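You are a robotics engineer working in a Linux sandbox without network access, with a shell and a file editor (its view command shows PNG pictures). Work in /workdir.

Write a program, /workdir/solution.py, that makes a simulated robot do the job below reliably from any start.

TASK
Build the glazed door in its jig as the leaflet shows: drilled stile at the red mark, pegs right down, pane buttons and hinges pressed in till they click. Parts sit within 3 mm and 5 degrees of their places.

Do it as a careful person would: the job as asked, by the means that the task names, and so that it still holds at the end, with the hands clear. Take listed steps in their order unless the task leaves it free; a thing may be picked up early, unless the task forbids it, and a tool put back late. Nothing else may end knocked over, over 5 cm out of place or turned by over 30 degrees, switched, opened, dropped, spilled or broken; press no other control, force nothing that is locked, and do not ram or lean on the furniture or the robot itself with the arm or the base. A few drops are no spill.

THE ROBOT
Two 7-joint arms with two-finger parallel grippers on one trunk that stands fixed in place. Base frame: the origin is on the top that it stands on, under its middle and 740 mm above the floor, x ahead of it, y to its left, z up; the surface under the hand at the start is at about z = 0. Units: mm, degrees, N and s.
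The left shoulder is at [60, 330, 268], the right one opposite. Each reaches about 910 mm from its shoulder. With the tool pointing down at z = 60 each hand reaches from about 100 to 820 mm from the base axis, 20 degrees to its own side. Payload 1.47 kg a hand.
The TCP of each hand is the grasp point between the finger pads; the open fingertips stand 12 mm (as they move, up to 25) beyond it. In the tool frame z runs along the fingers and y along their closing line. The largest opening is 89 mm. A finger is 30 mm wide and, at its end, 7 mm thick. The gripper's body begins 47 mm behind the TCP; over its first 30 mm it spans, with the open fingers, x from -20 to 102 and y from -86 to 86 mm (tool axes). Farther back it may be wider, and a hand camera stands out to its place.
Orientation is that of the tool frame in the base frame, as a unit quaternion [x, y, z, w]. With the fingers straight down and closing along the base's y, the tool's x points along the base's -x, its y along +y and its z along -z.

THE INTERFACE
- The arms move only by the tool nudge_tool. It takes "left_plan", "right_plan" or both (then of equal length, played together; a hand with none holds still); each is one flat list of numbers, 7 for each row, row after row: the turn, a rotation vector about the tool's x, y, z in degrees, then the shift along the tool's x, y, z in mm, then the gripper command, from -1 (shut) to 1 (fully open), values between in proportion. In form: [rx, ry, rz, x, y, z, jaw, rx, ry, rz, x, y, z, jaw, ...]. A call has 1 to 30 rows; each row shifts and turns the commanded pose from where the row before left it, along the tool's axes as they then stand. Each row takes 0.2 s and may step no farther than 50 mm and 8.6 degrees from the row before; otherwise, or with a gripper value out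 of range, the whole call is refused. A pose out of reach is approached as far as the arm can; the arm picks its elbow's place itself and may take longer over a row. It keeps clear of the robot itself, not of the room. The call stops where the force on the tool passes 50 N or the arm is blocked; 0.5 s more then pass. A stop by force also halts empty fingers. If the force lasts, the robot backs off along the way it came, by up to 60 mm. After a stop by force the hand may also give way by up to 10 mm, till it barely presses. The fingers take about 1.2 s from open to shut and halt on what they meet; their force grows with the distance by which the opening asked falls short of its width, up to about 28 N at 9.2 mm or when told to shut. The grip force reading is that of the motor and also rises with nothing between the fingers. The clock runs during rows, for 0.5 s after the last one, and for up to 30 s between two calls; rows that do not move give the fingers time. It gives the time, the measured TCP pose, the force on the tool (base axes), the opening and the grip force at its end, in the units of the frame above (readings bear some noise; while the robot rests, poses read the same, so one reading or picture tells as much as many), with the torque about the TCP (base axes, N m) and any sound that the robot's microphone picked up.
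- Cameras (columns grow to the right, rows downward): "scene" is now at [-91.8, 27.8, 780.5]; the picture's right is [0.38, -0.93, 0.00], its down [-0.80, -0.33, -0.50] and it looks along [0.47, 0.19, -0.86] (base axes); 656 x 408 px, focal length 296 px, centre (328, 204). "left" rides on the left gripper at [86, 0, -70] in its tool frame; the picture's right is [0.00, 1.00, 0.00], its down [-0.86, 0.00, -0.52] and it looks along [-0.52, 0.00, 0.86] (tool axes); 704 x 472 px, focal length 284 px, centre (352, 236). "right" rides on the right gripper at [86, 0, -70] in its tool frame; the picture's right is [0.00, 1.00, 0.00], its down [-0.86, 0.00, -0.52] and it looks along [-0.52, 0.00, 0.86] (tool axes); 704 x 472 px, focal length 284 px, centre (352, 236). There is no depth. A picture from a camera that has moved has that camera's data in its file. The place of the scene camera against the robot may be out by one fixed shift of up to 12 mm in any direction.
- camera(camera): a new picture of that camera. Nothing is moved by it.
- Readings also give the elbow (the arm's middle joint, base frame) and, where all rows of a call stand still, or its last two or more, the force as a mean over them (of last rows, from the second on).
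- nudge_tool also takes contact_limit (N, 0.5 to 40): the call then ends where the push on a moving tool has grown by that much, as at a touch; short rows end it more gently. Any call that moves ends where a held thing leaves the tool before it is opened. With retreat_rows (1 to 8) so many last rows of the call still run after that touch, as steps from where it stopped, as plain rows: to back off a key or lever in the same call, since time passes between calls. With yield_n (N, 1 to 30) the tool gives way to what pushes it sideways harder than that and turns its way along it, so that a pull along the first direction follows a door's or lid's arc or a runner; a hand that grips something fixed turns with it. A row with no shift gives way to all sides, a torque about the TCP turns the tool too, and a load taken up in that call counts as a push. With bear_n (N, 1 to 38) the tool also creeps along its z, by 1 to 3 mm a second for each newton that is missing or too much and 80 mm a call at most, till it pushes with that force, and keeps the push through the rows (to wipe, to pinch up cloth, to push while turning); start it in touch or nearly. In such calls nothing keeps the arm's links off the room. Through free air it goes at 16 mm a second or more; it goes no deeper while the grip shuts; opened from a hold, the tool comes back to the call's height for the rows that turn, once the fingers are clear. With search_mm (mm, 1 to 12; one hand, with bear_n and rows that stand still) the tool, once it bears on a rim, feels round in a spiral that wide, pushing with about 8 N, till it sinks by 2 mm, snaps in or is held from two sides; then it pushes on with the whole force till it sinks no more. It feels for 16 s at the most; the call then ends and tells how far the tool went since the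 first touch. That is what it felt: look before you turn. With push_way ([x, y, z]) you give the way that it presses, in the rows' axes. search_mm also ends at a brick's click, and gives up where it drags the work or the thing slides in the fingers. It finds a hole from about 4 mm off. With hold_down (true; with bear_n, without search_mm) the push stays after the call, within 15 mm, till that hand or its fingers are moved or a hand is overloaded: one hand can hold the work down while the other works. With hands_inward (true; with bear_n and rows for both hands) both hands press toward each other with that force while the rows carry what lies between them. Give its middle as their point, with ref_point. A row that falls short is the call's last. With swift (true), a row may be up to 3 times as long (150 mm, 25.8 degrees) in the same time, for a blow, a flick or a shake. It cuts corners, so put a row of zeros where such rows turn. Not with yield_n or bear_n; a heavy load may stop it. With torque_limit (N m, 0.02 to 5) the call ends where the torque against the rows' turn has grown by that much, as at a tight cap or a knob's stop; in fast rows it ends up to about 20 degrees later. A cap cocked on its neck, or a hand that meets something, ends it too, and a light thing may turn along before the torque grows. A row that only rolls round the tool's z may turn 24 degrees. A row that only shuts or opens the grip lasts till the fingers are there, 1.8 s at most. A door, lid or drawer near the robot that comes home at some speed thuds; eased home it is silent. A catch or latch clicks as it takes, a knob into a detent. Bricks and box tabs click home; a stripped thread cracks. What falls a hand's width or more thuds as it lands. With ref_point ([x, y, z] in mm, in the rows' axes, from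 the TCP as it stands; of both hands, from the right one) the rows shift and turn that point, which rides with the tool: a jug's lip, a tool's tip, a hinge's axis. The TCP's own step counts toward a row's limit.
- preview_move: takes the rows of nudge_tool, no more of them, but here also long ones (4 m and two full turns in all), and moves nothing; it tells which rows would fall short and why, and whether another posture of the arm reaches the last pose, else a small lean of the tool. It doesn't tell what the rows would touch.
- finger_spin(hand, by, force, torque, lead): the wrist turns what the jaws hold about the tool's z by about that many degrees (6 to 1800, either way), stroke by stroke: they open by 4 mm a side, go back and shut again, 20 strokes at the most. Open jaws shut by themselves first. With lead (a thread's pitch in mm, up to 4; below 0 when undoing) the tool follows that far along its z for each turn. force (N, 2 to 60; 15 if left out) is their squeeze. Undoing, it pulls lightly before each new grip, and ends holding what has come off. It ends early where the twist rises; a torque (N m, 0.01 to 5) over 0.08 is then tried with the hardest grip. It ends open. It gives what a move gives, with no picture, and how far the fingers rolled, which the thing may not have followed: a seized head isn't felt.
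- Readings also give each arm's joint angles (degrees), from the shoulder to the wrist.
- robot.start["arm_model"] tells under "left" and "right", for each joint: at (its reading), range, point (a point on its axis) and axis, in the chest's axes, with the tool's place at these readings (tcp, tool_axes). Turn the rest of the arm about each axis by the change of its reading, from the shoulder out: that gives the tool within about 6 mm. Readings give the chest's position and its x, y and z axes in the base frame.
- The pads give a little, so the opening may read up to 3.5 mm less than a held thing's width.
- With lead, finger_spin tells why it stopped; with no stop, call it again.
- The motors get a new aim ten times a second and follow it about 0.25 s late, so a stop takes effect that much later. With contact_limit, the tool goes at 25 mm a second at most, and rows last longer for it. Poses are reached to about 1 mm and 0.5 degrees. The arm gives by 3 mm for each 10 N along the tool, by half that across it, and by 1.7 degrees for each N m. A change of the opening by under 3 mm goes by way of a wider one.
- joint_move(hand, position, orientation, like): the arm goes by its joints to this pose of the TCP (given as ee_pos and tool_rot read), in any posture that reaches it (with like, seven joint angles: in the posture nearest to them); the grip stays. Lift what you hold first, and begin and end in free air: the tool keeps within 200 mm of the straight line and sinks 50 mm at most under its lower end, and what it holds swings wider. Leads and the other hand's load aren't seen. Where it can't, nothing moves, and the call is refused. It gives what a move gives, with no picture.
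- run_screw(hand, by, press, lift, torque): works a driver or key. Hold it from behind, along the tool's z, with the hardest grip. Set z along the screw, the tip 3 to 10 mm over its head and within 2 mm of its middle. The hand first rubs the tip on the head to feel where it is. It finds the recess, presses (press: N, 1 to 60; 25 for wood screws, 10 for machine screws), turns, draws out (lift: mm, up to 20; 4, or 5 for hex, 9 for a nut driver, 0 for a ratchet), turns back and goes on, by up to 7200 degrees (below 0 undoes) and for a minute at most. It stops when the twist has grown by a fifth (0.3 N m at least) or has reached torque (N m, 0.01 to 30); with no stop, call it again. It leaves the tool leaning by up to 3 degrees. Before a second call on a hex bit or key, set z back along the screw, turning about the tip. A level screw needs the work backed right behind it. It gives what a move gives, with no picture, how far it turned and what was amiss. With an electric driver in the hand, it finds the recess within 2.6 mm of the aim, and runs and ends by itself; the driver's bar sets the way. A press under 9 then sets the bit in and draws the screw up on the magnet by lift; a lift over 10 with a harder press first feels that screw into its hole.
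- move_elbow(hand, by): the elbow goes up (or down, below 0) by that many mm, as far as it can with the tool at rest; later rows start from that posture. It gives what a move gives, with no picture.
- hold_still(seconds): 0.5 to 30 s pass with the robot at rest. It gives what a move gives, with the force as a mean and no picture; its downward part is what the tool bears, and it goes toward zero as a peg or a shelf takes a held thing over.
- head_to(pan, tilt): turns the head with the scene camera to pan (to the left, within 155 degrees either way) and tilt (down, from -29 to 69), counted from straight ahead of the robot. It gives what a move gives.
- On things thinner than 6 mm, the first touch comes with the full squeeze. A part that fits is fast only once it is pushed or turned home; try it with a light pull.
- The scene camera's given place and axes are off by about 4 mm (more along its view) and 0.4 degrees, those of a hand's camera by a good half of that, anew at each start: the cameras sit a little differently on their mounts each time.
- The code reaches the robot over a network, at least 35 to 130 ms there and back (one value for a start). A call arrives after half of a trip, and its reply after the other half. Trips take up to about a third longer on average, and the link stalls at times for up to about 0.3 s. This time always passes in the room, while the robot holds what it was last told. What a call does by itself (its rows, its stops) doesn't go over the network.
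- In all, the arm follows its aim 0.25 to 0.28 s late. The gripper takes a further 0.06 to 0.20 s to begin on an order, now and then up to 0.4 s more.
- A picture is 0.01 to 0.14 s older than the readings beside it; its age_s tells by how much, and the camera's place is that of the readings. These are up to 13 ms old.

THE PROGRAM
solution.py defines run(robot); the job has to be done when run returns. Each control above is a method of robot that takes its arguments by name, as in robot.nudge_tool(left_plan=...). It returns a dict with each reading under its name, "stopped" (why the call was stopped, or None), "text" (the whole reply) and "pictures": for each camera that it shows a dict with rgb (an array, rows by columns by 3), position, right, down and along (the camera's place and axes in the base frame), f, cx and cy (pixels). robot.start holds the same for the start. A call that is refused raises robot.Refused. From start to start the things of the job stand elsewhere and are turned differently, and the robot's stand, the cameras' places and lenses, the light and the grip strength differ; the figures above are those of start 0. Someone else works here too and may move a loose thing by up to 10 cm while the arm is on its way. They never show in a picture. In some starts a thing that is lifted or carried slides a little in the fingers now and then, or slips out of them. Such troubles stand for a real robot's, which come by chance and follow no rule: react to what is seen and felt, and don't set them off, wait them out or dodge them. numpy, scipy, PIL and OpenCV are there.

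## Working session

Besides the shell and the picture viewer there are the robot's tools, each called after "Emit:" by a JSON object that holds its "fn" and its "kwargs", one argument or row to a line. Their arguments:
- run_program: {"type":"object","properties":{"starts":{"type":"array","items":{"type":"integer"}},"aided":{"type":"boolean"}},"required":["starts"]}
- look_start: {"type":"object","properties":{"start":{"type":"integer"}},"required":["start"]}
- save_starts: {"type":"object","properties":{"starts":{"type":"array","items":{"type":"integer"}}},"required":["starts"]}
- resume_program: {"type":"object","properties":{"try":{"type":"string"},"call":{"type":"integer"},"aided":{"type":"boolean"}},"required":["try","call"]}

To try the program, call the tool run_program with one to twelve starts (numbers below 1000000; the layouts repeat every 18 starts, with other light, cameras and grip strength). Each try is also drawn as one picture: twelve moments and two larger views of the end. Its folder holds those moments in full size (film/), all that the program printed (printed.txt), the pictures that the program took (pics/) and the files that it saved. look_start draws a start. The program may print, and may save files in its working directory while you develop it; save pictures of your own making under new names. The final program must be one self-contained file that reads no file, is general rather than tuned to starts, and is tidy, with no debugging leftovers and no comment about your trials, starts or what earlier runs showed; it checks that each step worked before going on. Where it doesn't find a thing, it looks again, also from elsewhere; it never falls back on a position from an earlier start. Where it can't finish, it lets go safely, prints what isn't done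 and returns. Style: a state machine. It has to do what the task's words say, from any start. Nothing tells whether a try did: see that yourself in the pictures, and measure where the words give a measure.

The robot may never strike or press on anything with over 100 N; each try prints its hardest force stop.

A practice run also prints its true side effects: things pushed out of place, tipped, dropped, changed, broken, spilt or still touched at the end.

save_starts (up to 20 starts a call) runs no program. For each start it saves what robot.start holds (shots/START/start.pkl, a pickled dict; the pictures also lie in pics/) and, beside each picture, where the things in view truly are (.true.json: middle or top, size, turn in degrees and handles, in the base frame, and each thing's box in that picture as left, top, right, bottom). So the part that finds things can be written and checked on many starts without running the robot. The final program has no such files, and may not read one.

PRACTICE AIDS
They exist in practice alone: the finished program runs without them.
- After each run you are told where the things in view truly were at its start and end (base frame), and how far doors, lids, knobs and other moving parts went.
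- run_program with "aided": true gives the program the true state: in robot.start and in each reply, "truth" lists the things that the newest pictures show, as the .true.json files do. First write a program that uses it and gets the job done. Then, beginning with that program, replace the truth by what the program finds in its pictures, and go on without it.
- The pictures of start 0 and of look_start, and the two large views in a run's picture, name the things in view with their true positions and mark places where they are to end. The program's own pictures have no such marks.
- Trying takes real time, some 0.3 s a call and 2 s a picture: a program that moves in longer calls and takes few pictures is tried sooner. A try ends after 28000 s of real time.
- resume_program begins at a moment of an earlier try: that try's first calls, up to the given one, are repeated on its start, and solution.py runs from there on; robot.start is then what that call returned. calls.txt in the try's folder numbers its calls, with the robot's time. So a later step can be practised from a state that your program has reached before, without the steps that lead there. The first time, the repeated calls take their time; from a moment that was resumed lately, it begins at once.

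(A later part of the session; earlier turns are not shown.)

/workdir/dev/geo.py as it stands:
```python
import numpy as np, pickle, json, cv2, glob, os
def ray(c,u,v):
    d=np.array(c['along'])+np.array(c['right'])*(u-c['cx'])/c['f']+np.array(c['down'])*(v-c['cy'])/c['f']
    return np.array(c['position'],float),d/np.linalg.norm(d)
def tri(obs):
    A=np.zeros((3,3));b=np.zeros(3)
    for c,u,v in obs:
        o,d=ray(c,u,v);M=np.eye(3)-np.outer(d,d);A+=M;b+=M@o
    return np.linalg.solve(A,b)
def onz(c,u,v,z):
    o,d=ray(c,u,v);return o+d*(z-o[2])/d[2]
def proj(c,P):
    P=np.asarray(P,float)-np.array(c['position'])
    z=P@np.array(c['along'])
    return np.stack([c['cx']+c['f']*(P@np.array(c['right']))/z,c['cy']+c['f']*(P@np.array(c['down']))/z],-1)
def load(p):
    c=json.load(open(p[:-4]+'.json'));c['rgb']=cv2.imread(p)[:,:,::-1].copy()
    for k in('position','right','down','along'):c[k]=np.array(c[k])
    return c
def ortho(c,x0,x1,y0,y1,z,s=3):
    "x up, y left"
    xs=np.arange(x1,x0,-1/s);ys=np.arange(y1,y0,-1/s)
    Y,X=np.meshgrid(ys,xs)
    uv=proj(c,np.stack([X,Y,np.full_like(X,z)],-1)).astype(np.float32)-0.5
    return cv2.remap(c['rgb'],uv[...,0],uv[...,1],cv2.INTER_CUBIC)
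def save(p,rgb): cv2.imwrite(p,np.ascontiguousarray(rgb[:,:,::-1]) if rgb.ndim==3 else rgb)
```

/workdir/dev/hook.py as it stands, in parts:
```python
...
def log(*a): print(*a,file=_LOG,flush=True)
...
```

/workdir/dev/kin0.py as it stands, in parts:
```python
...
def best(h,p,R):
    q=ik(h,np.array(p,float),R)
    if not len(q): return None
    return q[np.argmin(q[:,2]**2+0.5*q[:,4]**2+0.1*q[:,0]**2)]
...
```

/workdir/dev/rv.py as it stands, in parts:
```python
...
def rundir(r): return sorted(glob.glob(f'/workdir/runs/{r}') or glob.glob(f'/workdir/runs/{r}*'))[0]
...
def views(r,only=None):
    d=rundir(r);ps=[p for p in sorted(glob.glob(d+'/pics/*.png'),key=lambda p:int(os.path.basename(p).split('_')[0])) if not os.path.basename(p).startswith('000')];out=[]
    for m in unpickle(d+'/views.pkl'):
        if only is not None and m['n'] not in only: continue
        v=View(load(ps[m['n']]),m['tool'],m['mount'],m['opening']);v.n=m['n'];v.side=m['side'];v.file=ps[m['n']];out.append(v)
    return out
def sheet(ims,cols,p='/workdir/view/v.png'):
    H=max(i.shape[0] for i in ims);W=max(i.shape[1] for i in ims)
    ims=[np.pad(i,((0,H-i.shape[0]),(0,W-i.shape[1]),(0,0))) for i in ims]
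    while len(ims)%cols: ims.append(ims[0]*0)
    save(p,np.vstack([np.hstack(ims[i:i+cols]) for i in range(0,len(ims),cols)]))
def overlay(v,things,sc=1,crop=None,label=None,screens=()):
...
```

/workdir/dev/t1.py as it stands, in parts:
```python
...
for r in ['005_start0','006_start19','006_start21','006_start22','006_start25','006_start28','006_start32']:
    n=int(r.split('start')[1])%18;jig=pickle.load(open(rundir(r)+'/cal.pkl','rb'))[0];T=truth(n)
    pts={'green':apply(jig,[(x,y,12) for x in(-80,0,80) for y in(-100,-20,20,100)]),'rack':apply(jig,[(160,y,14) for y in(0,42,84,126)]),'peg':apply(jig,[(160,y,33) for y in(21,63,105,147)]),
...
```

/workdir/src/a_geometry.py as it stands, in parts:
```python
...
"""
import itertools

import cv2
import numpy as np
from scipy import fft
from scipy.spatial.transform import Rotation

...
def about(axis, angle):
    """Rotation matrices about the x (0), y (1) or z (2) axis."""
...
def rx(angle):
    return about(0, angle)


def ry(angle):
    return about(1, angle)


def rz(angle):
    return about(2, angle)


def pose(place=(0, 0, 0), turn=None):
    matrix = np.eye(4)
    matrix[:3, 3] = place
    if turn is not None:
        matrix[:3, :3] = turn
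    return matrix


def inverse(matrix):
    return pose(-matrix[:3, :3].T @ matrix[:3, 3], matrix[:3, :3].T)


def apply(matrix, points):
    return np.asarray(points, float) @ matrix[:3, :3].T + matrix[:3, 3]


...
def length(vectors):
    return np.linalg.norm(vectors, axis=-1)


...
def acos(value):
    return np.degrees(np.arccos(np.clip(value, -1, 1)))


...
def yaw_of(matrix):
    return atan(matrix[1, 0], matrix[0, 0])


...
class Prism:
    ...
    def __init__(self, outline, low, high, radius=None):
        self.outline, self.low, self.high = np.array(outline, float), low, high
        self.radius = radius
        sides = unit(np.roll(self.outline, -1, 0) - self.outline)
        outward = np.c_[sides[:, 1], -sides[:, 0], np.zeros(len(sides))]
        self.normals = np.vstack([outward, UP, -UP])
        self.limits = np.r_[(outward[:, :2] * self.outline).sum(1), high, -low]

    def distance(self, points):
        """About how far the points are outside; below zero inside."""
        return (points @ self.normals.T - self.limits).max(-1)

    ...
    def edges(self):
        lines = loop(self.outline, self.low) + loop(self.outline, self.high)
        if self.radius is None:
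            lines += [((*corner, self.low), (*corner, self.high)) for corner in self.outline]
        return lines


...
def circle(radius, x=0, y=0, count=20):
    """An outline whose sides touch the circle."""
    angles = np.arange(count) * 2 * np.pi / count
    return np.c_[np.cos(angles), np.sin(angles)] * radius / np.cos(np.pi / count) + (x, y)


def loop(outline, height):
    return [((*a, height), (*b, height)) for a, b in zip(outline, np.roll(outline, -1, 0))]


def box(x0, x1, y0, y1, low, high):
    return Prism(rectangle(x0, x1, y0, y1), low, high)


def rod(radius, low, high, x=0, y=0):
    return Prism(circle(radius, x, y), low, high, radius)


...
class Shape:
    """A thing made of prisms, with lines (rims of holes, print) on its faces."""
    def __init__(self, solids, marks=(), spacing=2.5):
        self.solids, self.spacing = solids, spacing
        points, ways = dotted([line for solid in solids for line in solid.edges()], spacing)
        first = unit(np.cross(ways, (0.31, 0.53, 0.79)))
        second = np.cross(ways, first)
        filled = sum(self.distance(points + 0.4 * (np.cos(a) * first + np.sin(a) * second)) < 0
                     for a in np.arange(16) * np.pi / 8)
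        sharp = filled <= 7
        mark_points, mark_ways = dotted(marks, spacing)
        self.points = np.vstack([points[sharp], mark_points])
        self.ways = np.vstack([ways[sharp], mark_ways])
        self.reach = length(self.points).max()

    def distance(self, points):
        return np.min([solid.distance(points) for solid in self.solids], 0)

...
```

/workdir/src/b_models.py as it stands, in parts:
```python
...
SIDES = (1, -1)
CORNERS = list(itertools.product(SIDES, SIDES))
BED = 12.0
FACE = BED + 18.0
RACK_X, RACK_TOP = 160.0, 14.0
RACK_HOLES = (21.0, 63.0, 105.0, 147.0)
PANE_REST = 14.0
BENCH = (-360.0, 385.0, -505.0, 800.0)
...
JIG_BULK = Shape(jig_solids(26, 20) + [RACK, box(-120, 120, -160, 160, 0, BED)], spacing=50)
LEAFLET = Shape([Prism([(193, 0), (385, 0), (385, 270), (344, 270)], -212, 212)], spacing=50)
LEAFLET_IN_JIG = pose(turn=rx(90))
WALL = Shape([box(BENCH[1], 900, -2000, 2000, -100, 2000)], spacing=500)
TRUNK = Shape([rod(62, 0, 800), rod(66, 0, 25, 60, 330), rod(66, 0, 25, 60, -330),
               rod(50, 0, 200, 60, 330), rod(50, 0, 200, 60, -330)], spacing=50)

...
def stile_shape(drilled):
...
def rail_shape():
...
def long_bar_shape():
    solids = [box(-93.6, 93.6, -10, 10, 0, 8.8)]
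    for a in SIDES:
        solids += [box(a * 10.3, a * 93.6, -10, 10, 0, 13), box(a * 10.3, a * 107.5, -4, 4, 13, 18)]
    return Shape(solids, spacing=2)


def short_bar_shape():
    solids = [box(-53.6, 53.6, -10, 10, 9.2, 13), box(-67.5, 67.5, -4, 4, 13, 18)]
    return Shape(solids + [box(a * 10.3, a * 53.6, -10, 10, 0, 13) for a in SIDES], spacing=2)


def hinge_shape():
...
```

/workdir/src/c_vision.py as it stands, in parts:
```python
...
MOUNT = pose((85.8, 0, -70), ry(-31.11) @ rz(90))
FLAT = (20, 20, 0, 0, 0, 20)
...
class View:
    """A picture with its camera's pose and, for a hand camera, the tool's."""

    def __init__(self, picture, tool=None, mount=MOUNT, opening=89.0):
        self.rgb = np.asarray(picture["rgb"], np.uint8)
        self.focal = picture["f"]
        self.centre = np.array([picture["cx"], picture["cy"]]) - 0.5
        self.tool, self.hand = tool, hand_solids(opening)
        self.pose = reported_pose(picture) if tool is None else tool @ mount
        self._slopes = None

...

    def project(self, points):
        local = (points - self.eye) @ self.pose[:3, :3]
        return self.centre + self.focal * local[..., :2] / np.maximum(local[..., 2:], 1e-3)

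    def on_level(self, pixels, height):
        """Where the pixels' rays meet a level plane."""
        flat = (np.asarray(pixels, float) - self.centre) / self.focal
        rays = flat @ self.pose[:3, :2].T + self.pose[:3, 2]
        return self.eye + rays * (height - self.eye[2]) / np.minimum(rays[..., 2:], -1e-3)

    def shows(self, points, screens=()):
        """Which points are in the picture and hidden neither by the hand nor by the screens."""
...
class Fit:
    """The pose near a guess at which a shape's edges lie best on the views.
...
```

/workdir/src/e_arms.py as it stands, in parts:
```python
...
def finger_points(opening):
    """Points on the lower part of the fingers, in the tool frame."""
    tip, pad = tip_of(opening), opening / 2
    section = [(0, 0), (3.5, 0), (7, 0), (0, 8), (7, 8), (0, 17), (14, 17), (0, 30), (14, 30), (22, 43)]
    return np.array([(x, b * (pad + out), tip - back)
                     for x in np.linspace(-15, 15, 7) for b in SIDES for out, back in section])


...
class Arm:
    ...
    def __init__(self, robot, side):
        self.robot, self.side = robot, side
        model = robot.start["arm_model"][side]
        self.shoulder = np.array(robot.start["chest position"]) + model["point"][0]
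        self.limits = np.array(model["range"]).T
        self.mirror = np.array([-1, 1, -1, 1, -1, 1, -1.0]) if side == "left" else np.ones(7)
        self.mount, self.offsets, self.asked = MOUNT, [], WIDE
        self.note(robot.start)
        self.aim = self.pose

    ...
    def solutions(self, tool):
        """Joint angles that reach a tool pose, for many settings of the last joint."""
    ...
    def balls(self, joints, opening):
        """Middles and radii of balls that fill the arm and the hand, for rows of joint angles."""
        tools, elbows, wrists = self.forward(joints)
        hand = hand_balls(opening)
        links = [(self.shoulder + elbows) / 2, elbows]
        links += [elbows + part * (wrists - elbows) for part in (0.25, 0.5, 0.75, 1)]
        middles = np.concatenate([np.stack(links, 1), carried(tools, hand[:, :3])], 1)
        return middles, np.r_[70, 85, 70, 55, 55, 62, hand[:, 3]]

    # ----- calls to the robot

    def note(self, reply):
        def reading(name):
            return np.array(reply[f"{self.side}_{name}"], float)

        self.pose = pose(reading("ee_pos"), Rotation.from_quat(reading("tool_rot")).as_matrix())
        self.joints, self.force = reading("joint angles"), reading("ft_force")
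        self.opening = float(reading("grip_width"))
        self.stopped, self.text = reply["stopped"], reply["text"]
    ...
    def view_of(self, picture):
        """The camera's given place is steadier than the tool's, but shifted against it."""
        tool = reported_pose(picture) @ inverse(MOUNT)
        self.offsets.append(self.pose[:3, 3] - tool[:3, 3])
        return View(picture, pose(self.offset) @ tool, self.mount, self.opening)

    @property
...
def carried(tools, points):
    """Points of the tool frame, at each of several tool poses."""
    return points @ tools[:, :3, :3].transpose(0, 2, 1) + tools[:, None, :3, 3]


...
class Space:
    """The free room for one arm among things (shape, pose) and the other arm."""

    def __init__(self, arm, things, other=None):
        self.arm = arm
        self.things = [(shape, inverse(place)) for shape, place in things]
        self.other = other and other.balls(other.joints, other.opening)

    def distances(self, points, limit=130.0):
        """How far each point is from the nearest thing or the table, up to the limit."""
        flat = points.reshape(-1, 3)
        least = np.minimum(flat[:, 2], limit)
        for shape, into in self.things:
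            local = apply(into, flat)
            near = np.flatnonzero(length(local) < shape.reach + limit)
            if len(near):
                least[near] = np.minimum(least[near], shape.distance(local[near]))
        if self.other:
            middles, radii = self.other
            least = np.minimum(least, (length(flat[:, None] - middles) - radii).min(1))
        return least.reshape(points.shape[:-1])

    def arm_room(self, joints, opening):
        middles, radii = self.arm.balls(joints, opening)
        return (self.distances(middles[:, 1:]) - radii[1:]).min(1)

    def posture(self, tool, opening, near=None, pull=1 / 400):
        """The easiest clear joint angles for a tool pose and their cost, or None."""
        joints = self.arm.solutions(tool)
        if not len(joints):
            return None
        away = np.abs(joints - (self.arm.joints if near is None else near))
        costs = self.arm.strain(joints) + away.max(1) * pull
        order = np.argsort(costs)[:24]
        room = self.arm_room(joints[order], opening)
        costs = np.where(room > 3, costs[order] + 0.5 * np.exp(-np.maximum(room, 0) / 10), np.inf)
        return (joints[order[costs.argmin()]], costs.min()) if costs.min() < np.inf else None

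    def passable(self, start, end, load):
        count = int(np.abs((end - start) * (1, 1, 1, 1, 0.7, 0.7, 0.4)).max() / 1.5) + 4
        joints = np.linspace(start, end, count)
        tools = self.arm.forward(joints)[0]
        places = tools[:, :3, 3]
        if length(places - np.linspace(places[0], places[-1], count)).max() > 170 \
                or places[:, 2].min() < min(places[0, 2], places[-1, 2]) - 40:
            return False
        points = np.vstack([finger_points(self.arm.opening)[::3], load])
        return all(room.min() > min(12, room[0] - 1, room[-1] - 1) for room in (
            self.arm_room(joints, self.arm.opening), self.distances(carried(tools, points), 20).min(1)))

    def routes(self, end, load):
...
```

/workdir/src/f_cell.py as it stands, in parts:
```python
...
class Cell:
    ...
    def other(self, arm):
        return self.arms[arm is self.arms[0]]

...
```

```bash
cd /workdir && python3 - <<'E'
p='src/a_geometry.py';t=open(p).read()
t=t.replace("from scipy import fft\n","")
t=t.replace("""        self.limits = np.r_[(outward[:, :2] * self.outline).sum(1), high, -low]
""","""        self.limits = np.r_[(outward[:, :2] * self.outline).sum(1), high, -low]
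        self.corners = np.array([(*corner, z) for corner in self.outline for z in (low, high)])
""")
t=t.replace("""        self.reach = length(self.points).max()
""","""        self.corners = np.vstack([solid.corners for solid in solids])
        self.middle = (self.corners.min(0) + self.corners.max(0)) / 2
        self.reach = length(self.corners - self.middle).max()
""")
open(p,'w').write(t)
p='src/e_arms.py';t=open(p).read()
t=t.replace("length(local) < shape.reach + limit","length(local - shape.middle) < shape.reach + limit")
t=t.replace("""        joints = self.arm.solutions(tool)
        if not len(joints):""","""        joints = self.arm.solutions(tool)
        if not len(joints) or length(tool[:3, 3] - self.arm.shoulder) < 155:""")
open(p,'w').write(t)
p='src/b_models.py';t=open(p).read()
t+='''

PEG = Shape([rod(4, 0.8, 33.2), rod(3.2, 0, 34)], spacing=1)
BUTTON = Shape([rod(2.6, 0, 9), rod(12, 8, 10), rod(6, 9, 22)], spacing=1.5)
PANE = Shape([box(-47, 47, -27, 27, 0, 4)], spacing=2)
CUP_RIMS = Shape([box(-1, 1, -1, 1, 0, 1)],
                 [line for a in SIDES for line in loop(circle(13.3, a * 62, -4, 48), 18)])


class Grasp:
    """The fingers close along the part's y (turned by yaw) on a spot, leaning about that line.

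    Upright fingers have the middle of their tips at the spot, leaning ones their lower corner.
    """

    def __init__(self, spot, width, lean=0.0, yaw=0.0, cost=0.0):
        self.width, self.lean, self.cost = width, lean, cost + abs(lean) / 25
        self.spot = np.array(spot, float)
        self.tips = pose(spot, rz(yaw) @ ry(180 + lean)) @ pose((13 * np.sign(lean), 0, 0))


def grasps(spots, width, leans=(0,), yaws=(0, 180), cost=0.0):
    """Grasps at the spots; the first is the best, and each mm away from it counts against them."""
    return [Grasp(spot, width, lean, yaw, cost + length(np.abs(spot) - np.abs(spots[0])) / 25)
            for spot in spots for lean in sorted({side * lean for lean in leans for side in SIDES})
            for yaw in yaws]


class Kind:
    """A sort of part: its looks, where the door needs it, and how it can lie and be held."""

    def __init__(self, name, shape, tone, goals, holds, symmetry=1, tumbles=(), homes=()):
        self.name, self.shape, self.tone = name, shape, tone
        self.goals = [pose(place, rz(yaw)) for *place, yaw in goals]
        self.grasps = sorted(holds, key=lambda grasp: grasp.cost)
        self.twins = [pose(turn=rz(360 * k / symmetry)) for k in range(symmetry)]
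        self.round = symmetry > 2
        self.tumbles, self.homes = list(tumbles), [pose(place) for place in homes]


def frame_grasps(*shifts):
    return grasps([(shift, 3, 5.5) for shift in shifts], 46, (0, 15, 30))


ROLLED = (rx(90), rx(-90), rx(180))
DRILLED_STILE = Kind("drilled stile", stile_shape(True), "wood", [(80, 0, BED, 90)],
                     frame_grasps(0, 15, -15), tumbles=ROLLED)
PLAIN_STILE = Kind("plain stile", stile_shape(False), "wood", [(-80, 0, BED, -90)],
                   frame_grasps(0, 15, -15), tumbles=ROLLED)
RAILS = Kind("rail", rail_shape(), "wood", [(0, 120, BED, 180), (0, -120, BED, 0)],
             frame_grasps(0, 15, -15, 30, -30), tumbles=ROLLED)
PEGS = Kind("peg", PEG, "brown", [(a * 80, b * 120, BED, 0) for a, b in CORNERS],
            grasps([(0, 0, 21)], 8, (0, 20, 45, 60)), 24, [rx(90)], [(RACK_X, y, 4) for y in RACK_HOLES])
LONG_BAR = Kind("long bar", long_bar_shape(), "wood", [(0, 0, BED, 90)],
                grasps([(x, 0, 2.5) for x in (0, 25, -25)], 20, (0, 15, 30, 45)), 2, ROLLED)
SHORT_BAR = Kind("short bar", short_bar_shape(), "wood", [(0, 0, BED, 0)],
                 grasps([(32, 0, 3), (43, 0, 3), (21, 0, 3)], 20, (0, 15, 30, 45)), 2, ROLLED)
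PANES = Kind("pane", PANE, "glass", [(a * 32, b * 52, BED + 13, 90) for a, b in CORNERS],
             grasps([(0, 0, 1)], 54), 2)
BUTTONS = Kind("pane button", BUTTON, "pale", [(a * 32, b * 107, FACE - 8, 0) for a, b in CORNERS],
               grasps([(0, 0, 11)], 12, (0, 20, 40)), 24, [rx(40), rx(90), rx(116), rx(180)],
               [(RACK_X, -y, RACK_TOP - 8) for y in RACK_HOLES])
HINGES = Kind("hinge", hinge_shape(), "pale", [(84, b * 62, FACE - 11.3, 0) for b in SIDES],
              grasps([(6.2, 0, 36)], 14, (0, 20, 40)), 1, [ry(90), ry(-105), rx(110), rx(-110)])
STEPS = (DRILLED_STILE, PLAIN_STILE, RAILS, PEGS, LONG_BAR, SHORT_BAR, PANES, BUTTONS, HINGES)


class Part:
    """A part that has been seen, with its goal (in the jig's frame) once it is built in."""

    def __init__(self, kind, place):
        self.kind, self.pose, self.goal = kind, place, None

    @property
    def middle(self):
        return apply(self.pose, self.kind.shape.middle)
'''
open(p,'w').write(t)
E
cat > src/d_finding.py <<'E'
from c_vision import *
# --------------------------------------------------------------------------- finding the parts


def colours_of(view):
    """Each pixel's redness, yellowness and brightness, as logarithms."""
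    red, green, blue = np.moveaxis(np.log(cv2.GaussianBlur(view.rgb.astype(np.float32), (0, 0), 0.9) + 5), 2, 0)
    return np.dstack([red - green, green - blue, green])


def table_colour(view):
    colours = colours_of(view)
    red, yellow, bright = np.moveaxis(colours, 2, 0)
    return np.median(colours[(red > 0) & (red < 0.24) & (yellow > 0.26) & (bright > 4.3)], 0)


def paint(size, shape, place, project):
    """The shape's silhouette, in a picture whose pixels the function gives for points."""
    image = np.zeros(size, np.uint8)
    for solid in shape.solids:
        corners = np.clip(project(apply(place, solid.corners)), -3000, 3000)
        cv2.fillConvexPoly(image, cv2.convexHull(np.round(corners * 16).astype(np.int32)), 1, shift=4)
    return image


def grown(image, pixels):
    return cv2.dilate(image, cv2.getStructuringElement(cv2.MORPH_ELLIPSE, (2 * pixels + 1,) * 2))


def stencil(inside):
    """Weights that ask for a colour within a silhouette and against it round about."""
    core, ring = inside & (1 - grown(1 - inside, 1)), grown(inside, 3) - grown(inside, 1)
    return (core / max(core.sum(), 1) - ring / max(ring.sum(), 1)).astype(np.float32) / 2


def height_under(point, things):
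    """The height of what lies on the bench under a point."""
    column = np.array([(*point[:2], z) for z in np.arange(0.5, 48)])
    filled = np.any([shape.distance(apply(inverse(place), column)) < 0 for shape, place in things], 0)
    return np.flatnonzero(filled).max(initial=-1) + 1.0


class Search:
    """Looks for parts in one view: by colour and silhouette first, then by their edges."""

    def __init__(self, view, table, jig, screens):
        self.view, self.jig, self.screens = view, jig, screens
        rows, columns = self.size = view.rgb.shape[:2]
        points = view.on_level(np.dstack(np.meshgrid(np.arange(1.5, columns, 4), np.arange(1.5, rows, 4))), 10)
        seen = self.covers(points.reshape(-1, 3), 25).reshape(points.shape[:2])
        self.open = cv2.resize(seen.astype(np.uint8), (columns, rows), interpolation=cv2.INTER_NEAREST)
        red, yellow, bright = np.moveaxis(colours_of(view) - table, 2, 0)
        bare = (np.abs(red) < 0.03) & (np.abs(yellow) < 0.08) & (self.open > 0)
        bright = bright - (np.median(bright[bare]) if bare.sum() > 5000 else 0)
        self.tones = {"wood": (red - 0.15 * yellow > 0.035) & (red - yellow < 0.07),
                      "brown": (red > 0.13) & (bright < -0.7),
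                      "pale": (yellow < -0.11) & (red > -0.16) & (red < 0.01),
                      "glass": (red < -0.06) & (bright - 5 * yellow > 1.08)}

    def covers(self, points, margin=0):
        """Which points are over the bench and in plain view."""
        x, y, _ = apply(inverse(self.jig), points).T
        away = points - self.view.eye
        seen = (x > BENCH[0] - margin) & (x < BENCH[1] + margin) & (y > BENCH[2] - margin) \
            & (y < BENCH[3] + margin) & (length(away[:, :2]) < -1.7 * away[:, 2])
        seen[seen] = self.view.shows(points[seen], self.screens)
        return seen

    def evidence(self, kind, others):
        """1 where the picture has the kind's colour, -1 where not, 0 where that tells nothing."""
        coloured, taken = self.tones[kind.tone], np.zeros(self.size, np.uint8)
        for part in others:
            if (part.middle - self.view.eye) @ self.view.pose[:3, 2] > 30:
                taken |= paint(self.size, part.kind.shape, part.pose, self.view.project)
        return (np.where(coloured, 1.0 - grown(taken, 2), -1) * self.open).astype(np.float32)

    def matches(self, evidence, pixels, shape, turn, level):
        """Ratings and poses, the best first, of a shape that lies on a level and covers a blob."""
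        eye, step = self.view.eye, max(shape.reach / 36, 0.6)
        height = level - ((shape.corners - shape.middle) @ turn[2]).min()
        blob = self.view.on_level(pixels, height)
        middle = (blob.min(0) + blob.max(0)) / 2
        half = int(1.6 * shape.reach / step)
        play = int(min(np.ptp(blob, axis=0).max() / 2 / step + 4, 110))
        ticks = np.arange(-half - play, half + play + 1) * step
        grid = middle + np.stack(np.meshgrid(ticks, ticks, 0), -1)[:, :, 0]
        patch = cv2.remap(evidence, self.view.project(grid).astype(np.float32), None, cv2.INTER_LINEAR)

        def flatten(points):
            return (eye + (points - eye) * (height - eye[2]) / (points - eye)[:, 2:] - middle)[:, :2] / step + half

        found = []
        for yaw in range(0, 360, 4 if shape.reach > 45 else 12):
            place = pose(middle, rz(yaw) @ turn) @ pose(-shape.middle)
            weights = stencil(paint((2 * half + 1,) * 2, shape, place, flatten))
            _, rating, _, spot = cv2.minMaxLoc(cv2.matchTemplate(patch, weights, cv2.TM_CCORR))
            found.append((rating, pose((*(np.array(spot) - play) * step, 0)) @ place))
        return [match for k, match in enumerate(found)
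                if found[k - 1][0] < match[0] >= found[(k + 1) % len(found)][0]]

    def guesses(self, kind, evidence, things, turns):
        """For each blob of the kind's colour, the poses that fit it best."""
        count, labels, boxes, _ = cv2.connectedComponentsWithStats(
            cv2.morphologyEx((evidence > 0).astype(np.uint8), cv2.MORPH_OPEN, np.ones((3, 3))))
        least = 0.3 * np.prod(np.sort(np.ptp(kind.shape.corners, axis=0))[::2])
        for label in range(1, count):
            left, top, wide, high, area = boxes[label]
            pixels = np.argwhere(labels[top:top + high, left:left + wide] == label)[:, ::-1] + (left, top)
            spot, beside, below = self.view.on_level(pixels.mean(0) + [(0, 0), (1, 0), (0, 1)], 10)
            if area * length(np.cross(beside - spot, below - spot)) < least:
                continue
            levels = {height_under(self.view.on_level(pixels.mean(0), z), things) for z in (10, 25)}
            levels |= {PANE_REST} if kind is PANES else {0.0}
            found = sorted((match for turn in turns for level in levels
                            for match in self.matches(evidence, pixels, kind.shape, turn, level)),
                           key=lambda match: -match[0])
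            yield [place for rating, place in found[:4] if rating > max(0.5, found[0][0] - 0.12)]

    def judge(self, kind, guess, evidence):
        """The fit near a guess, with its worth: how well both edges and colour bear it out."""
        screens = self.screens + [(JIG_BULK, self.jig)]
        fit = Fit(kind.shape, guess, [self.view], FLAT, (4, 2, 1) if kind.shape.reach > 45 else (2, 1), screens)
        fit.colour = (stencil(paint(self.size, kind.shape, fit.pose, self.view.project)) * evidence).sum()
        fit.worth = (fit.score + fit.colour) * (fit.share > 0.55 and fit.colour > 0.4 and fit.score > 0.3)
        if fit.worth and kind in (DRILLED_STILE, PLAIN_STILE):
            rims = Fit(CUP_RIMS, fit.pose, [self.view], (1, 1, 0, 0, 0, 0.3), (2,), screens)
            if fit.pose[2, 2] > 0.9 and (rims.share < 0.4 or (rims.score > 0.35) != (kind is DRILLED_STILE)):
                fit.worth = 0.0
        return fit

    def find(self, kind, others, tumbled=False):
        """Fits, the best first, of the parts of a kind that the view shows besides the others."""
        evidence = self.evidence(kind, others)
        things = [(JIG_BULK, self.jig)] + [(part.kind.shape, part.pose) for part in others]
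        turns = ([] if kind.round else [np.eye(3)]) + (kind.tumbles if tumbled else [])
        groups = [[self.jig @ home] for home in kind.homes] + list(self.guesses(kind, evidence, things, turns))
        fits = [self.judge(kind, guess, evidence) for group in groups for guess in group]
        return sorted((fit for fit in fits if fit.worth > 1.1), key=lambda fit: -fit.worth)
E
cat > dev/t_find.py <<'E'
from rv import *
import time
def screens(jig): return [(LEAFLET, jig @ LEAFLET_IN_JIG), (WALL, jig), (TRUNK, pose())]
ims=[]
for r in sys.argv[1:]:
    jig=pickle.load(open(rundir(r)+'/cal.pkl','rb'))[0]
    tab={s:table_colour(View(load(rundir(r)+f'/pics/000_{s}.png'))) for s in('left','right')}
    for v in views(r):
        t0=time.time();S=Search(v,tab[v.side],jig,screens(jig));parts=[];s=''
        for k in STEPS:
            while True:
                f=S.find(k,parts,k is BUTTONS)
                if not f: break
                f=f[0];parts.append(Part(k,f.pose));q=inverse(jig)@f.pose
                s+=f' {k.name[:2]+k.name[-2:]}({q[0,3]:.0f},{q[1,3]:.0f},{q[2,3]:.0f};{yaw_of(q):.0f},{acos(q[2,2]):.0f}|{f.score*100:.0f} {f.colour*100:.0f} {f.share*100:.0f})'
                if len(parts)>25: break
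        print(r[-2:],v.n,'%.1fs'%(time.time()-t0),s)
        ims.append(overlay(v,[(p.kind.shape,p.pose) for p in parts],.7,label=str(v.n)))
sheet(ims[:9],3)
E
cd dev; python3 t_find.py 006_start19 006_start28
```

```text
19 4 4.4s  pane(-89,-248,14;90,0|83 98 100) paon(-321,273,2;80,40|41 70 100)
19 5 5.2s  drle(-8,209,0;180,0|77 93 98) plle(14,287,0;179,0|72 78 77) plle(191,573,0;6,0|56 85 61) rail(-120,385,0;171,0|73 75 71) peeg(161,106,4;0,0|69 80 70) peeg(161,62,4;0,0|56 80 70) peeg(161,146,4;0,0|59 77 71) peeg(161,20,4;0,0|57 75 70) paon(161,-21,6;2,0|78 78 82) paon(162,489,2;-69,40|43 69 100) hige(265,412,0;-81,0|54 98 100) hige(145,496,0;61,0|52 74 100)
19 6 2.9s  drle(-8,209,0;180,0|86 97 100) plle(14,287,0;179,0|83 98 100) plle(175,571,0;6,0|43 71 100) rail(-120,385,0;171,0|73 54 56) hige(145,496,0;60,0|59 81 100)
19 9 21.8s  loar(67,-291,0;96,0|69 89 94) pane(-89,-249,14;90,0|94 100 100) pane(-91,-380,14;-87,0|93 100 100) pane(-16,-385,14;91,0|87 99 100) pane(-6,-253,14;93,0|86 100 100) paon(160,-104,6;1,0|79 95 100) paon(160,-20,6;0,0|76 92 96) paon(160,-62,6;-1,0|76 93 100) paon(112,-196,12;116,90|51 100 100) paon(160,-104,6;1,0|79 45 100) paon(160,-104,6;1,0|79 45 100) paon(160,-104,6;1,0|79 45 100) paon(160,-104,6;1,0|79 45 100) paon(160,-104,6;1,0|79 45 100) paon(160,-104,6;1,0|79 45 100) paon(160,-104,6;1,0|79 45 100) paon(160,-104,6;1,0|79 45 100) paon(160,-104,6;1,0|79 45 100) paon(160,-104,6;1,0|79 45 100) paon(160,-104,6;1,0|79 45 100) paon(160,-104,6;1,0|79 45 100) paon(160,-104,6;1,0|79 45 100) paon(160,-104,6;1,0|79 45 100) paon(160,-104,6;1,0|79 45 100) paon(160,-104,6;1,0|79 45 100) paon(160,-104,6;1,0|79 45 100)
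19 10 8.0s  loar(67,-291,0;95,0|82 81 100) shar(190,-296,0;34,0|74 92 100) pane(-6,-253,14;-87,0|81 98 100) pane(-17,-386,14;91,0|80 94 97) pane(-89,-249,14;90,0|74 96 100) pane(-91,-380,14;93,0|77 61 63) paon(121,-186,2;14,40|65 100 100)
19 11 8.4s  loar(67,-291,0;95,0|79 88 99) pane(-6,-253,14;93,0|67 90 94) paon(160,-105,6;0,0|94 100 100) paon(160,-63,6;1,0|89 100 100) paon(160,-21,6;-0,0|78 100 100) paon(122,-197,2;166,40|66 99 100) paon(160,-105,6;0,0|94 50 100) paon(160,-105,6;0,0|94 50 100) paon(160,-105,6;0,0|94 50 100) paon(160,-105,6;0,0|94 50 100) paon(160,-105,6;0,0|94 50 100) paon(160,-105,6;0,0|94 50 100) paon(160,-105,6;0,0|94 50 100) paon(160,-105,6;0,0|94 50 100) paon(160,-105,6;0,0|94 50 100) paon(160,-105,6;0,0|94 50 100) paon(160,-105,6;0,0|94 50 100) paon(160,-105,6;0,0|94 50 100) paon(160,-105,6;0,0|94 50 100) paon(160,-105,6;0,0|94 50 100) paon(160,-105,6;0,0|94 50 100) paon(160,-105,6;0,0|94 50 100) paon(160,-105,6;0,0|94 50 100) paon(160,-105,6;0,0|94 50 100) paon(160,-105,6;0,0|94 50 100) paon(160,-105,6;0,0|94 50 100)
28 4 20.9s  plle(-41,290,0;-178,0|81 81 74) rail(-11,370,0;180,0|69 95 100) peeg(158,63,4;-0,0|60 55 70) shar(70,-364,0;91,0|59 69 81) pane(-90,-256,14;86,0|75 100 100) pane(-91,-373,14;93,0|72 99 100) pane(-2,-390,14;87,0|63 98 100) pane(3,-267,0;84,0|80 66 58) paon(160,-105,6;-2,0|78 76 100) paon(128,-21,12;87,90|62 91 94) paon(161,-148,6;2,0|79 75 100) paon(160,-63,6;-0,0|76 76 100)
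28 5 3.1s  plle(-42,290,0;-178,0|78 93 71) plle(-11,370,0;180,0|50 69 100) rail(70,530,0;72,0|70 97 100)
28 6 3.5s  drle(-12,206,0;177,0|66 97 100) plle(-42,291,0;-178,0|69 91 91) rail(70,530,0;72,0|63 99 100) rail(-10,370,0;180,0|72 75 71) peeg(160,105,4;-3,0|64 79 70) peeg(160,147,4;-2,0|55 76 71) hige(213,382,0;-6,0|57 86 100) hige(253,521,0;124,0|44 89 100)
28 7 4.1s  drle(-12,204,0;177,0|71 65 60) rail(70,530,0;72,0|74 97 100) rail(-11,370,0;180,0|62 73 72)
28 10 20.2s  peeg(161,21,4;-1,0|49 78 70) loar(70,-322,0;91,0|65 93 100) shar(203,-321,0;81,0|71 89 100) pane(-3,-389,14;-93,0|81 100 100) pane(-3,-254,14;84,0|79 100 100) pane(-90,-255,14;86,0|72 95 100) pane(-91,-372,14;93,0|69 97 100) paon(160,-105,6;1,0|79 100 100) paon(160,-147,6;0,0|78 100 100) paon(160,-63,6;-0,0|75 100 100) paon(124,-20,12;86,90|39 98 95) paon(160,-105,6;1,0|79 50 100) paon(160,-105,6;1,0|79 50 100) paon(160,-105,6;1,0|79 50 100) paon(160,-105,6;1,0|79 50 100) paon(160,-105,6;1,0|79 50 100) paon(160,-105,6;1,0|79 50 100) paon(160,-105,6;1,0|79 50 100) paon(160,-105,6;1,0|79 50 100) paon(160,-105,6;1,0|79 50 100) paon(160,-105,6;1,0|79 50 100) paon(160,-105,6;1,0|79 50 100) paon(160,-105,6;1,0|79 50 100) paon(160,-105,6;1,0|79 50 100) paon(160,-105,6;1,0|79 50 100) paon(160,-105,6;1,0|79 50 100)
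28 11 10.0s  peeg(160,21,4;-1,0|59 59 72) shar(202,-320,0;81,0|73 96 100) pane(-3,-254,14;-96,0|64 90 100) pane(-104,-260,0;86,0|66 64 73) paon(160,-104,6;-0,0|92 100 100) paon(160,-147,6;0,0|88 100 100) paon(160,-62,6;0,0|87 100 100) paon(160,-104,6;-0,0|92 50 100) paon(160,-104,6;-0,0|92 50 100) paon(160,-104,6;-0,0|92 50 100) paon(160,-104,6;-0,0|92 50 100) paon(160,-104,6;-0,0|92 50 100) paon(160,-104,6;-0,0|92 50 100) paon(160,-104,6;-0,0|92 50 100) paon(160,-104,6;-0,0|92 50 100) paon(160,-104,6;-0,0|92 50 100) paon(160,-104,6;-0,0|92 50 100) paon(160,-104,6;-0,0|92 50 100) paon(160,-104,6;-0,0|92 50 100) paon(160,-104,6;-0,0|92 50 100) paon(160,-104,6;-0,0|92 50 100) paon(160,-104,6;-0,0|92 50 100) paon(160,-104,6;-0,0|92 50 100) paon(160,-104,6;-0,0|92 50 100) paon(160,-104,6;-0,0|92 50 100) paon(160,-104,6;-0,0|92 50 100)
```

```bash
cd /workdir && python3 - <<'E'
p='src/a_geometry.py';t=open(p).read()
t=t.replace("import itertools\n","import copy\nimport itertools\n")
t=t.rstrip('\n')+'''


class Balls:
    """A thing made of balls, to keep clear of and not to see through."""

    def __init__(self, middles, radii):
        self.middles, self.radii, self.middle = middles, radii, middles.mean(0)
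        self.reach = (length(middles - self.middle) + radii).max()

    def distance(self, points):
        return (length(points[:, None] - self.middles) - self.radii).min(1)

    def hides(self, points, eye):
        rays, middles = points - eye, self.middles - eye
        nearest = np.clip(rays @ middles.T / length(rays)[:, None] ** 2, 0, 1)
        return (length(nearest[..., None] * rays[:, None] - middles) < self.radii).any(1)
'''
open(p,'w').write(t)

p='src/b_models.py';t=open(p).read()
t=t.replace('''TRUNK = Shape([rod(62, 0, 800), rod(66, 0, 25, 60, 330), rod(66, 0, 25, 60, -330),
               rod(50, 0, 200, 60, 330), rod(50, 0, 200, 60, -330)], spacing=50)''',
'''TRUNK = Shape([rod(62, 0, 800)] + [rod(radius, low, high, 60, b * 330) for b in SIDES
                                   for radius, low, high in ((66, 0, 25), (50, 0, 200), (62, 200, 330))],
              spacing=50)''')
t=t.replace("8, (0, 20, 45, 60)), 24, [rx(90)], [(","8, (0, 20, 45, 60), (0,)), 24, [rx(90)],\n            [(")
t=t.replace("12, (0, 20, 40)), 24,","12, (0, 20, 40), (0,)), 24,")
t=t.replace('''    def __init__(self, kind, place):
        self.kind, self.pose, self.goal = kind, place, None
''','''    def __init__(self, kind, place, worth=0.0, views=()):
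        self.kind, self.pose, self.goal = kind, place, None
        self.worth, self.views = worth, list(views)
''')
t+='''
    def clashes(self, other):
        """Whether the two parts would fill the same room."""
        return length(self.middle - other.middle) < 8 or any(
            (a.kind.shape.distance(apply(inverse(a.pose) @ b.pose, b.kind.core)) < -1).mean() > 0.1
            for a, b in ((self, other), (other, self)))
'''
t=t.replace("        self.round = symmetry > 2\n","        self.round = symmetry > 2\n        self.core = (shape.points[::5] + shape.middle) / 2\n")
t=t.replace("""        self.tips = pose(spot, rz(yaw) @ ry(180 + lean)) @ pose((13 * np.sign(lean), 0, 0))
""","""        self.tips = pose(spot, rz(yaw) @ ry(180 + lean)) @ pose((13 * np.sign(lean), 0, 0))
""")
open(p,'w').write(t)

p='src/c_vision.py';t=open(p).read()
t=t.replace('''    def project(self, points):''','''    def from_tool(self):
        """The same view in the tool's frame."""
        view = copy.copy(self)
        view.tool, view.pose = pose(), inverse(self.tool) @ self.pose
        return view

    def project(self, points):''')
t=t.replace("def __init__(self, picture, tool=None, mount=MOUNT, opening=89.0):","def __init__(self, picture, tool=None, mount=MOUNT, opening=89.0, table=None):")
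t=t.replace("""        self.focal = picture["f"]
""","""        self.focal, self.table = picture["f"], table
""")
t=t.replace('''A picture with its camera's pose and, for a hand camera, the tool's."""''','''A picture with its camera's pose and, for a hand camera, the tool's and the table's colour."""''')
open(p,'w').write(t)

p='src/d_finding.py';t=open(p).read()
t=t.replace("def __init__(self, view, table, jig, screens):","def __init__(self, view, jig, screens):").replace("colours_of(view) - table","colours_of(view) - view.table")
t=t.replace("max(shape.reach / 36, 0.6)","max(shape.reach / 36, 0.9)")
t=t.replace("""        least = 0.3 * np.prod(np.sort(np.ptp(kind.shape.corners, axis=0))[::2])
""","""        size = np.prod(np.sort(np.ptp(kind.shape.corners, axis=0))[::2])
""").replace("if area * length(np.cross(beside - spot, below - spot)) < least:","if not 0.3 * size < area * length(np.cross(beside - spot, below - spot)) < 9 * kind.shape.reach ** 2:")
t=t[:t.index("    def judge(")]+'''    def judge(self, kind, guess, evidence):
        """The part near a guess, with its worth: how well both edges and colour bear it out."""
        screens = self.screens + [(JIG_BULK, self.jig)]
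        fit = Fit(kind.shape, guess, [self.view], FLAT, (4, 2, 1) if kind.shape.reach > 45 else (2, 1), screens)
        weights = stencil(paint(self.size, kind.shape, fit.pose, self.view.project))
        colour = (weights * evidence).sum()
        if fit.share < 0.55 or fit.score < 0.3 or colour < max(0.53, 0.72 * np.abs(weights * evidence).sum()):
            return None
        if kind in (DRILLED_STILE, PLAIN_STILE) and fit.pose[2, 2] > 0.9:
            rims = Fit(CUP_RIMS, fit.pose, [self.view], (1, 1, 0, 0, 0, 0.3), (2,), screens)
            if rims.share < 0.4 or (rims.score > 0.35) != (kind is DRILLED_STILE):
                return None
        return Part(kind, fit.pose, fit.score + colour + fit.share / 2, [self.view])

    def find(self, kinds, others, tumbled=(BUTTONS,)):
        """The parts of these kinds that the view shows besides the others, the surest first."""
        found, taken = [], np.zeros(self.size, np.uint8)
        for small in (False, True):
            known, seen = others + found, []
            things = [(JIG_BULK, self.jig)] + [(part.kind.shape, part.pose) for part in known]
            for kind in (kind for kind in kinds if kind.round == small):
                evidence = self.evidence(kind, known)
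                turns = ([] if small else [np.eye(3)]) + (kind.tumbles if kind in tumbled else [])
                guesses = [self.jig @ home for home in kind.homes]
                guesses += itertools.chain(*self.guesses(kind, evidence, things, turns))
                seen += filter(None, (self.judge(kind, guess, evidence) for guess in guesses))
            for part in sorted(seen, key=lambda part: -part.worth):
                inside = paint(self.size, part.kind.shape, part.pose, self.view.project)
                if (inside & taken).sum() < 0.35 * inside.sum():
                    found.append(part)
                    taken |= inside
        return found
'''
open(p,'w').write(t)

p='src/e_arms.py';t=open(p).read()
t=t.replace("from c_vision import *","from d_finding import *")
t=t.replace("""        self.note(robot.start)
""","""        self.table = table_colour(View(robot.start["pictures"][side]))
        self.note(robot.start)
""")
t=t.replace("self.mount, self.opening)\n","self.mount, self.opening, self.table)\n")
t=t.replace('''    # ----- calls to the robot
''','''    @property
    def body(self):
        middles, radii = self.balls(self.joints, self.opening)
        return Balls(np.vstack([middles[0], self.pose[:3, 3]]), np.r_[radii, 55])

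    # ----- calls to the robot
''')
t=t.replace('''    """The free room for one arm among things (shape, pose) and the other arm."""

    def __init__(self, arm, things, other=None):''','''    """The free room for one arm among things (shape, pose)."""

    def __init__(self, arm, things):''')
t=t.replace("        self.other = other and other.balls(other.joints, other.opening)\n","")
t=t.replace("""        if self.other:
            middles, radii = self.other
            least = np.minimum(least, (length(flat[:, None] - middles) - radii).min(1))
""","")
t=t.replace("""        points = np.vstack([finger_points(self.arm.opening)[::3], load])
        return all(room.min() > min(12, room[0] - 1, room[-1] - 1) for room in (
            self.arm_room(joints, self.arm.opening), self.distances(carried(tools, points), 20).min(1)))
""","""        points = carried(tools, np.vstack([finger_points(self.arm.opening)[::3], load]))
        return all(room.min() > min(12, room[0] - 1, room[-1] - 1) for room in (
            points[..., 2].min(1) / 5.5, self.arm_room(joints, self.arm.opening), self.distances(points, 20).min(1)))
""")
open(p,'w').write(t)
E
cat > dev/t_find.py <<'E'
from rv import *
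import time
from multiprocessing import Pool
def screens(jig): return [(LEAFLET, jig @ LEAFLET_IN_JIG), (WALL, jig), (TRUNK, pose())]
def job(r):
    cv2.setNumThreads(1)
    jig=pickle.load(open(rundir(r)+'/cal.pkl','rb'))[0];al=[];t0=time.time()
    tab={s:table_colour(View(load(rundir(r)+f'/pics/000_{s}.png'))) for s in('left','right')}
    for v in views(r)[:8]:
        v.table=tab[v.side];al+=Search(v,jig,screens(jig)).find(STEPS,[])
    ps=[]
    for p in sorted(al,key=lambda p:-p.worth):
        if not any(p.clashes(q) for q in ps): ps.append(p)
    s=''
    for p in sorted(ps,key=lambda p:STEPS.index(p.kind)):
        q=inverse(jig)@p.pose;k=p.kind
        s+=f' {k.name[:2]+k.name[-1:]}({q[0,3]:.0f},{q[1,3]:.0f},{q[2,3]:.0f}|{p.worth:.1f} v{p.views[0].n})'
    return r+' %.0fs'%(time.time()-t0)+s
for s in Pool(6).map(job,sys.argv[1:]): print(s)
E
nproc; cd dev; OMP_NUM_THREADS=1 python3 t_find.py 006_start{19,22,25,28}
```

```text
2
006_start19 39s dre(-8,209,0|2.3 v6) ple(14,287,0|2.3 v6) ral(154,569,0|2.3 v6) ral(-120,385,0|1.8 v5) peg(161,106,4|1.8 v5) peg(161,146,4|1.7 v5) peg(161,62,4|1.7 v5) lor(67,-291,0|2.2 v11) shr(190,-296,0|2.2 v10) pae(-89,-249,14|2.4 v9) pae(-91,-380,14|2.4 v9) pae(-16,-385,14|2.4 v9) pae(-6,-253,14|2.4 v9) pan(160,-105,6|2.4 v11) pan(160,-63,6|2.4 v11) pan(160,-21,6|2.3 v11) pan(121,-196,2|2.2 v11) pan(-320,279,12|1.7 v4) hie(265,412,0|2.0 v5) hie(145,496,0|2.0 v5)
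006_start22 41s dre(10,211,0|2.3 v7) ple(24,290,0|2.3 v14) ral(-32,363,0|2.3 v14) ral(-69,430,0|2.2 v7) peg(160,105,4|1.8 v8) lor(-38,-474,0|2.1 v5) shr(174,-331,0|2.1 v5) pae(-92,-248,14|2.4 v4) pae(-74,-372,14|2.4 v4) pae(-0,-249,14|2.3 v4) pae(-7,-388,0|1.9 v5) pan(160,-104,6|2.4 v8) pan(160,-62,6|2.4 v8) pan(160,-20,6|2.3 v8) pan(104,-196,22|2.1 v8) pan(83,795,2|1.6 v14) pan(36,573,12|1.6 v13) hie(35,550,0|2.1 v14) hie(239,271,0|1.9 v13)
006_start25 41s dre(25,213,0|2.3 v7) ple(26,300,0|2.3 v7) ral(-125,452,0|2.3 v7) ral(-275,103,0|2.3 v4) peg(160,102,4|1.5 v14) lor(83,-305,0|2.3 v5) shr(261,-301,0|2.2 v5) pae(-91,-381,14|2.5 v4) pae(-92,-253,14|2.4 v4) pae(-14,-253,14|2.4 v4) pae(-4,-389,14|2.2 v5) pae(-103,-266,0|1.8 v5) pan(160,-105,6|2.4 v8) pan(160,-147,6|2.4 v8) pan(160,-63,6|2.3 v8) pan(130,-19,2|2.0 v8) hie(38,561,0|2.1 v14) hie(276,352,0|1.9 v13)
006_start28 45s dre(-12,206,0|2.1 v6) ple(-42,290,0|2.1 v5) ral(-11,370,0|2.2 v5) ral(70,530,0|2.2 v7) peg(160,105,4|1.8 v6) peg(160,147,4|1.7 v6) peg(161,21,4|1.6 v10) lor(70,-322,0|2.1 v10) shr(202,-320,0|2.2 v11) pae(-3,-389,14|2.3 v10) pae(-3,-254,14|2.3 v10) pae(-90,-256,14|2.2 v4) pae(-91,-373,14|2.2 v4) pae(3,-267,0|1.8 v4) pan(160,-104,6|2.4 v11) pan(160,-147,6|2.4 v11) pan(160,-62,6|2.4 v11) pan(128,-21,12|2.0 v4) hie(213,382,0|1.9 v6) hie(253,521,0|1.8 v6)
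```

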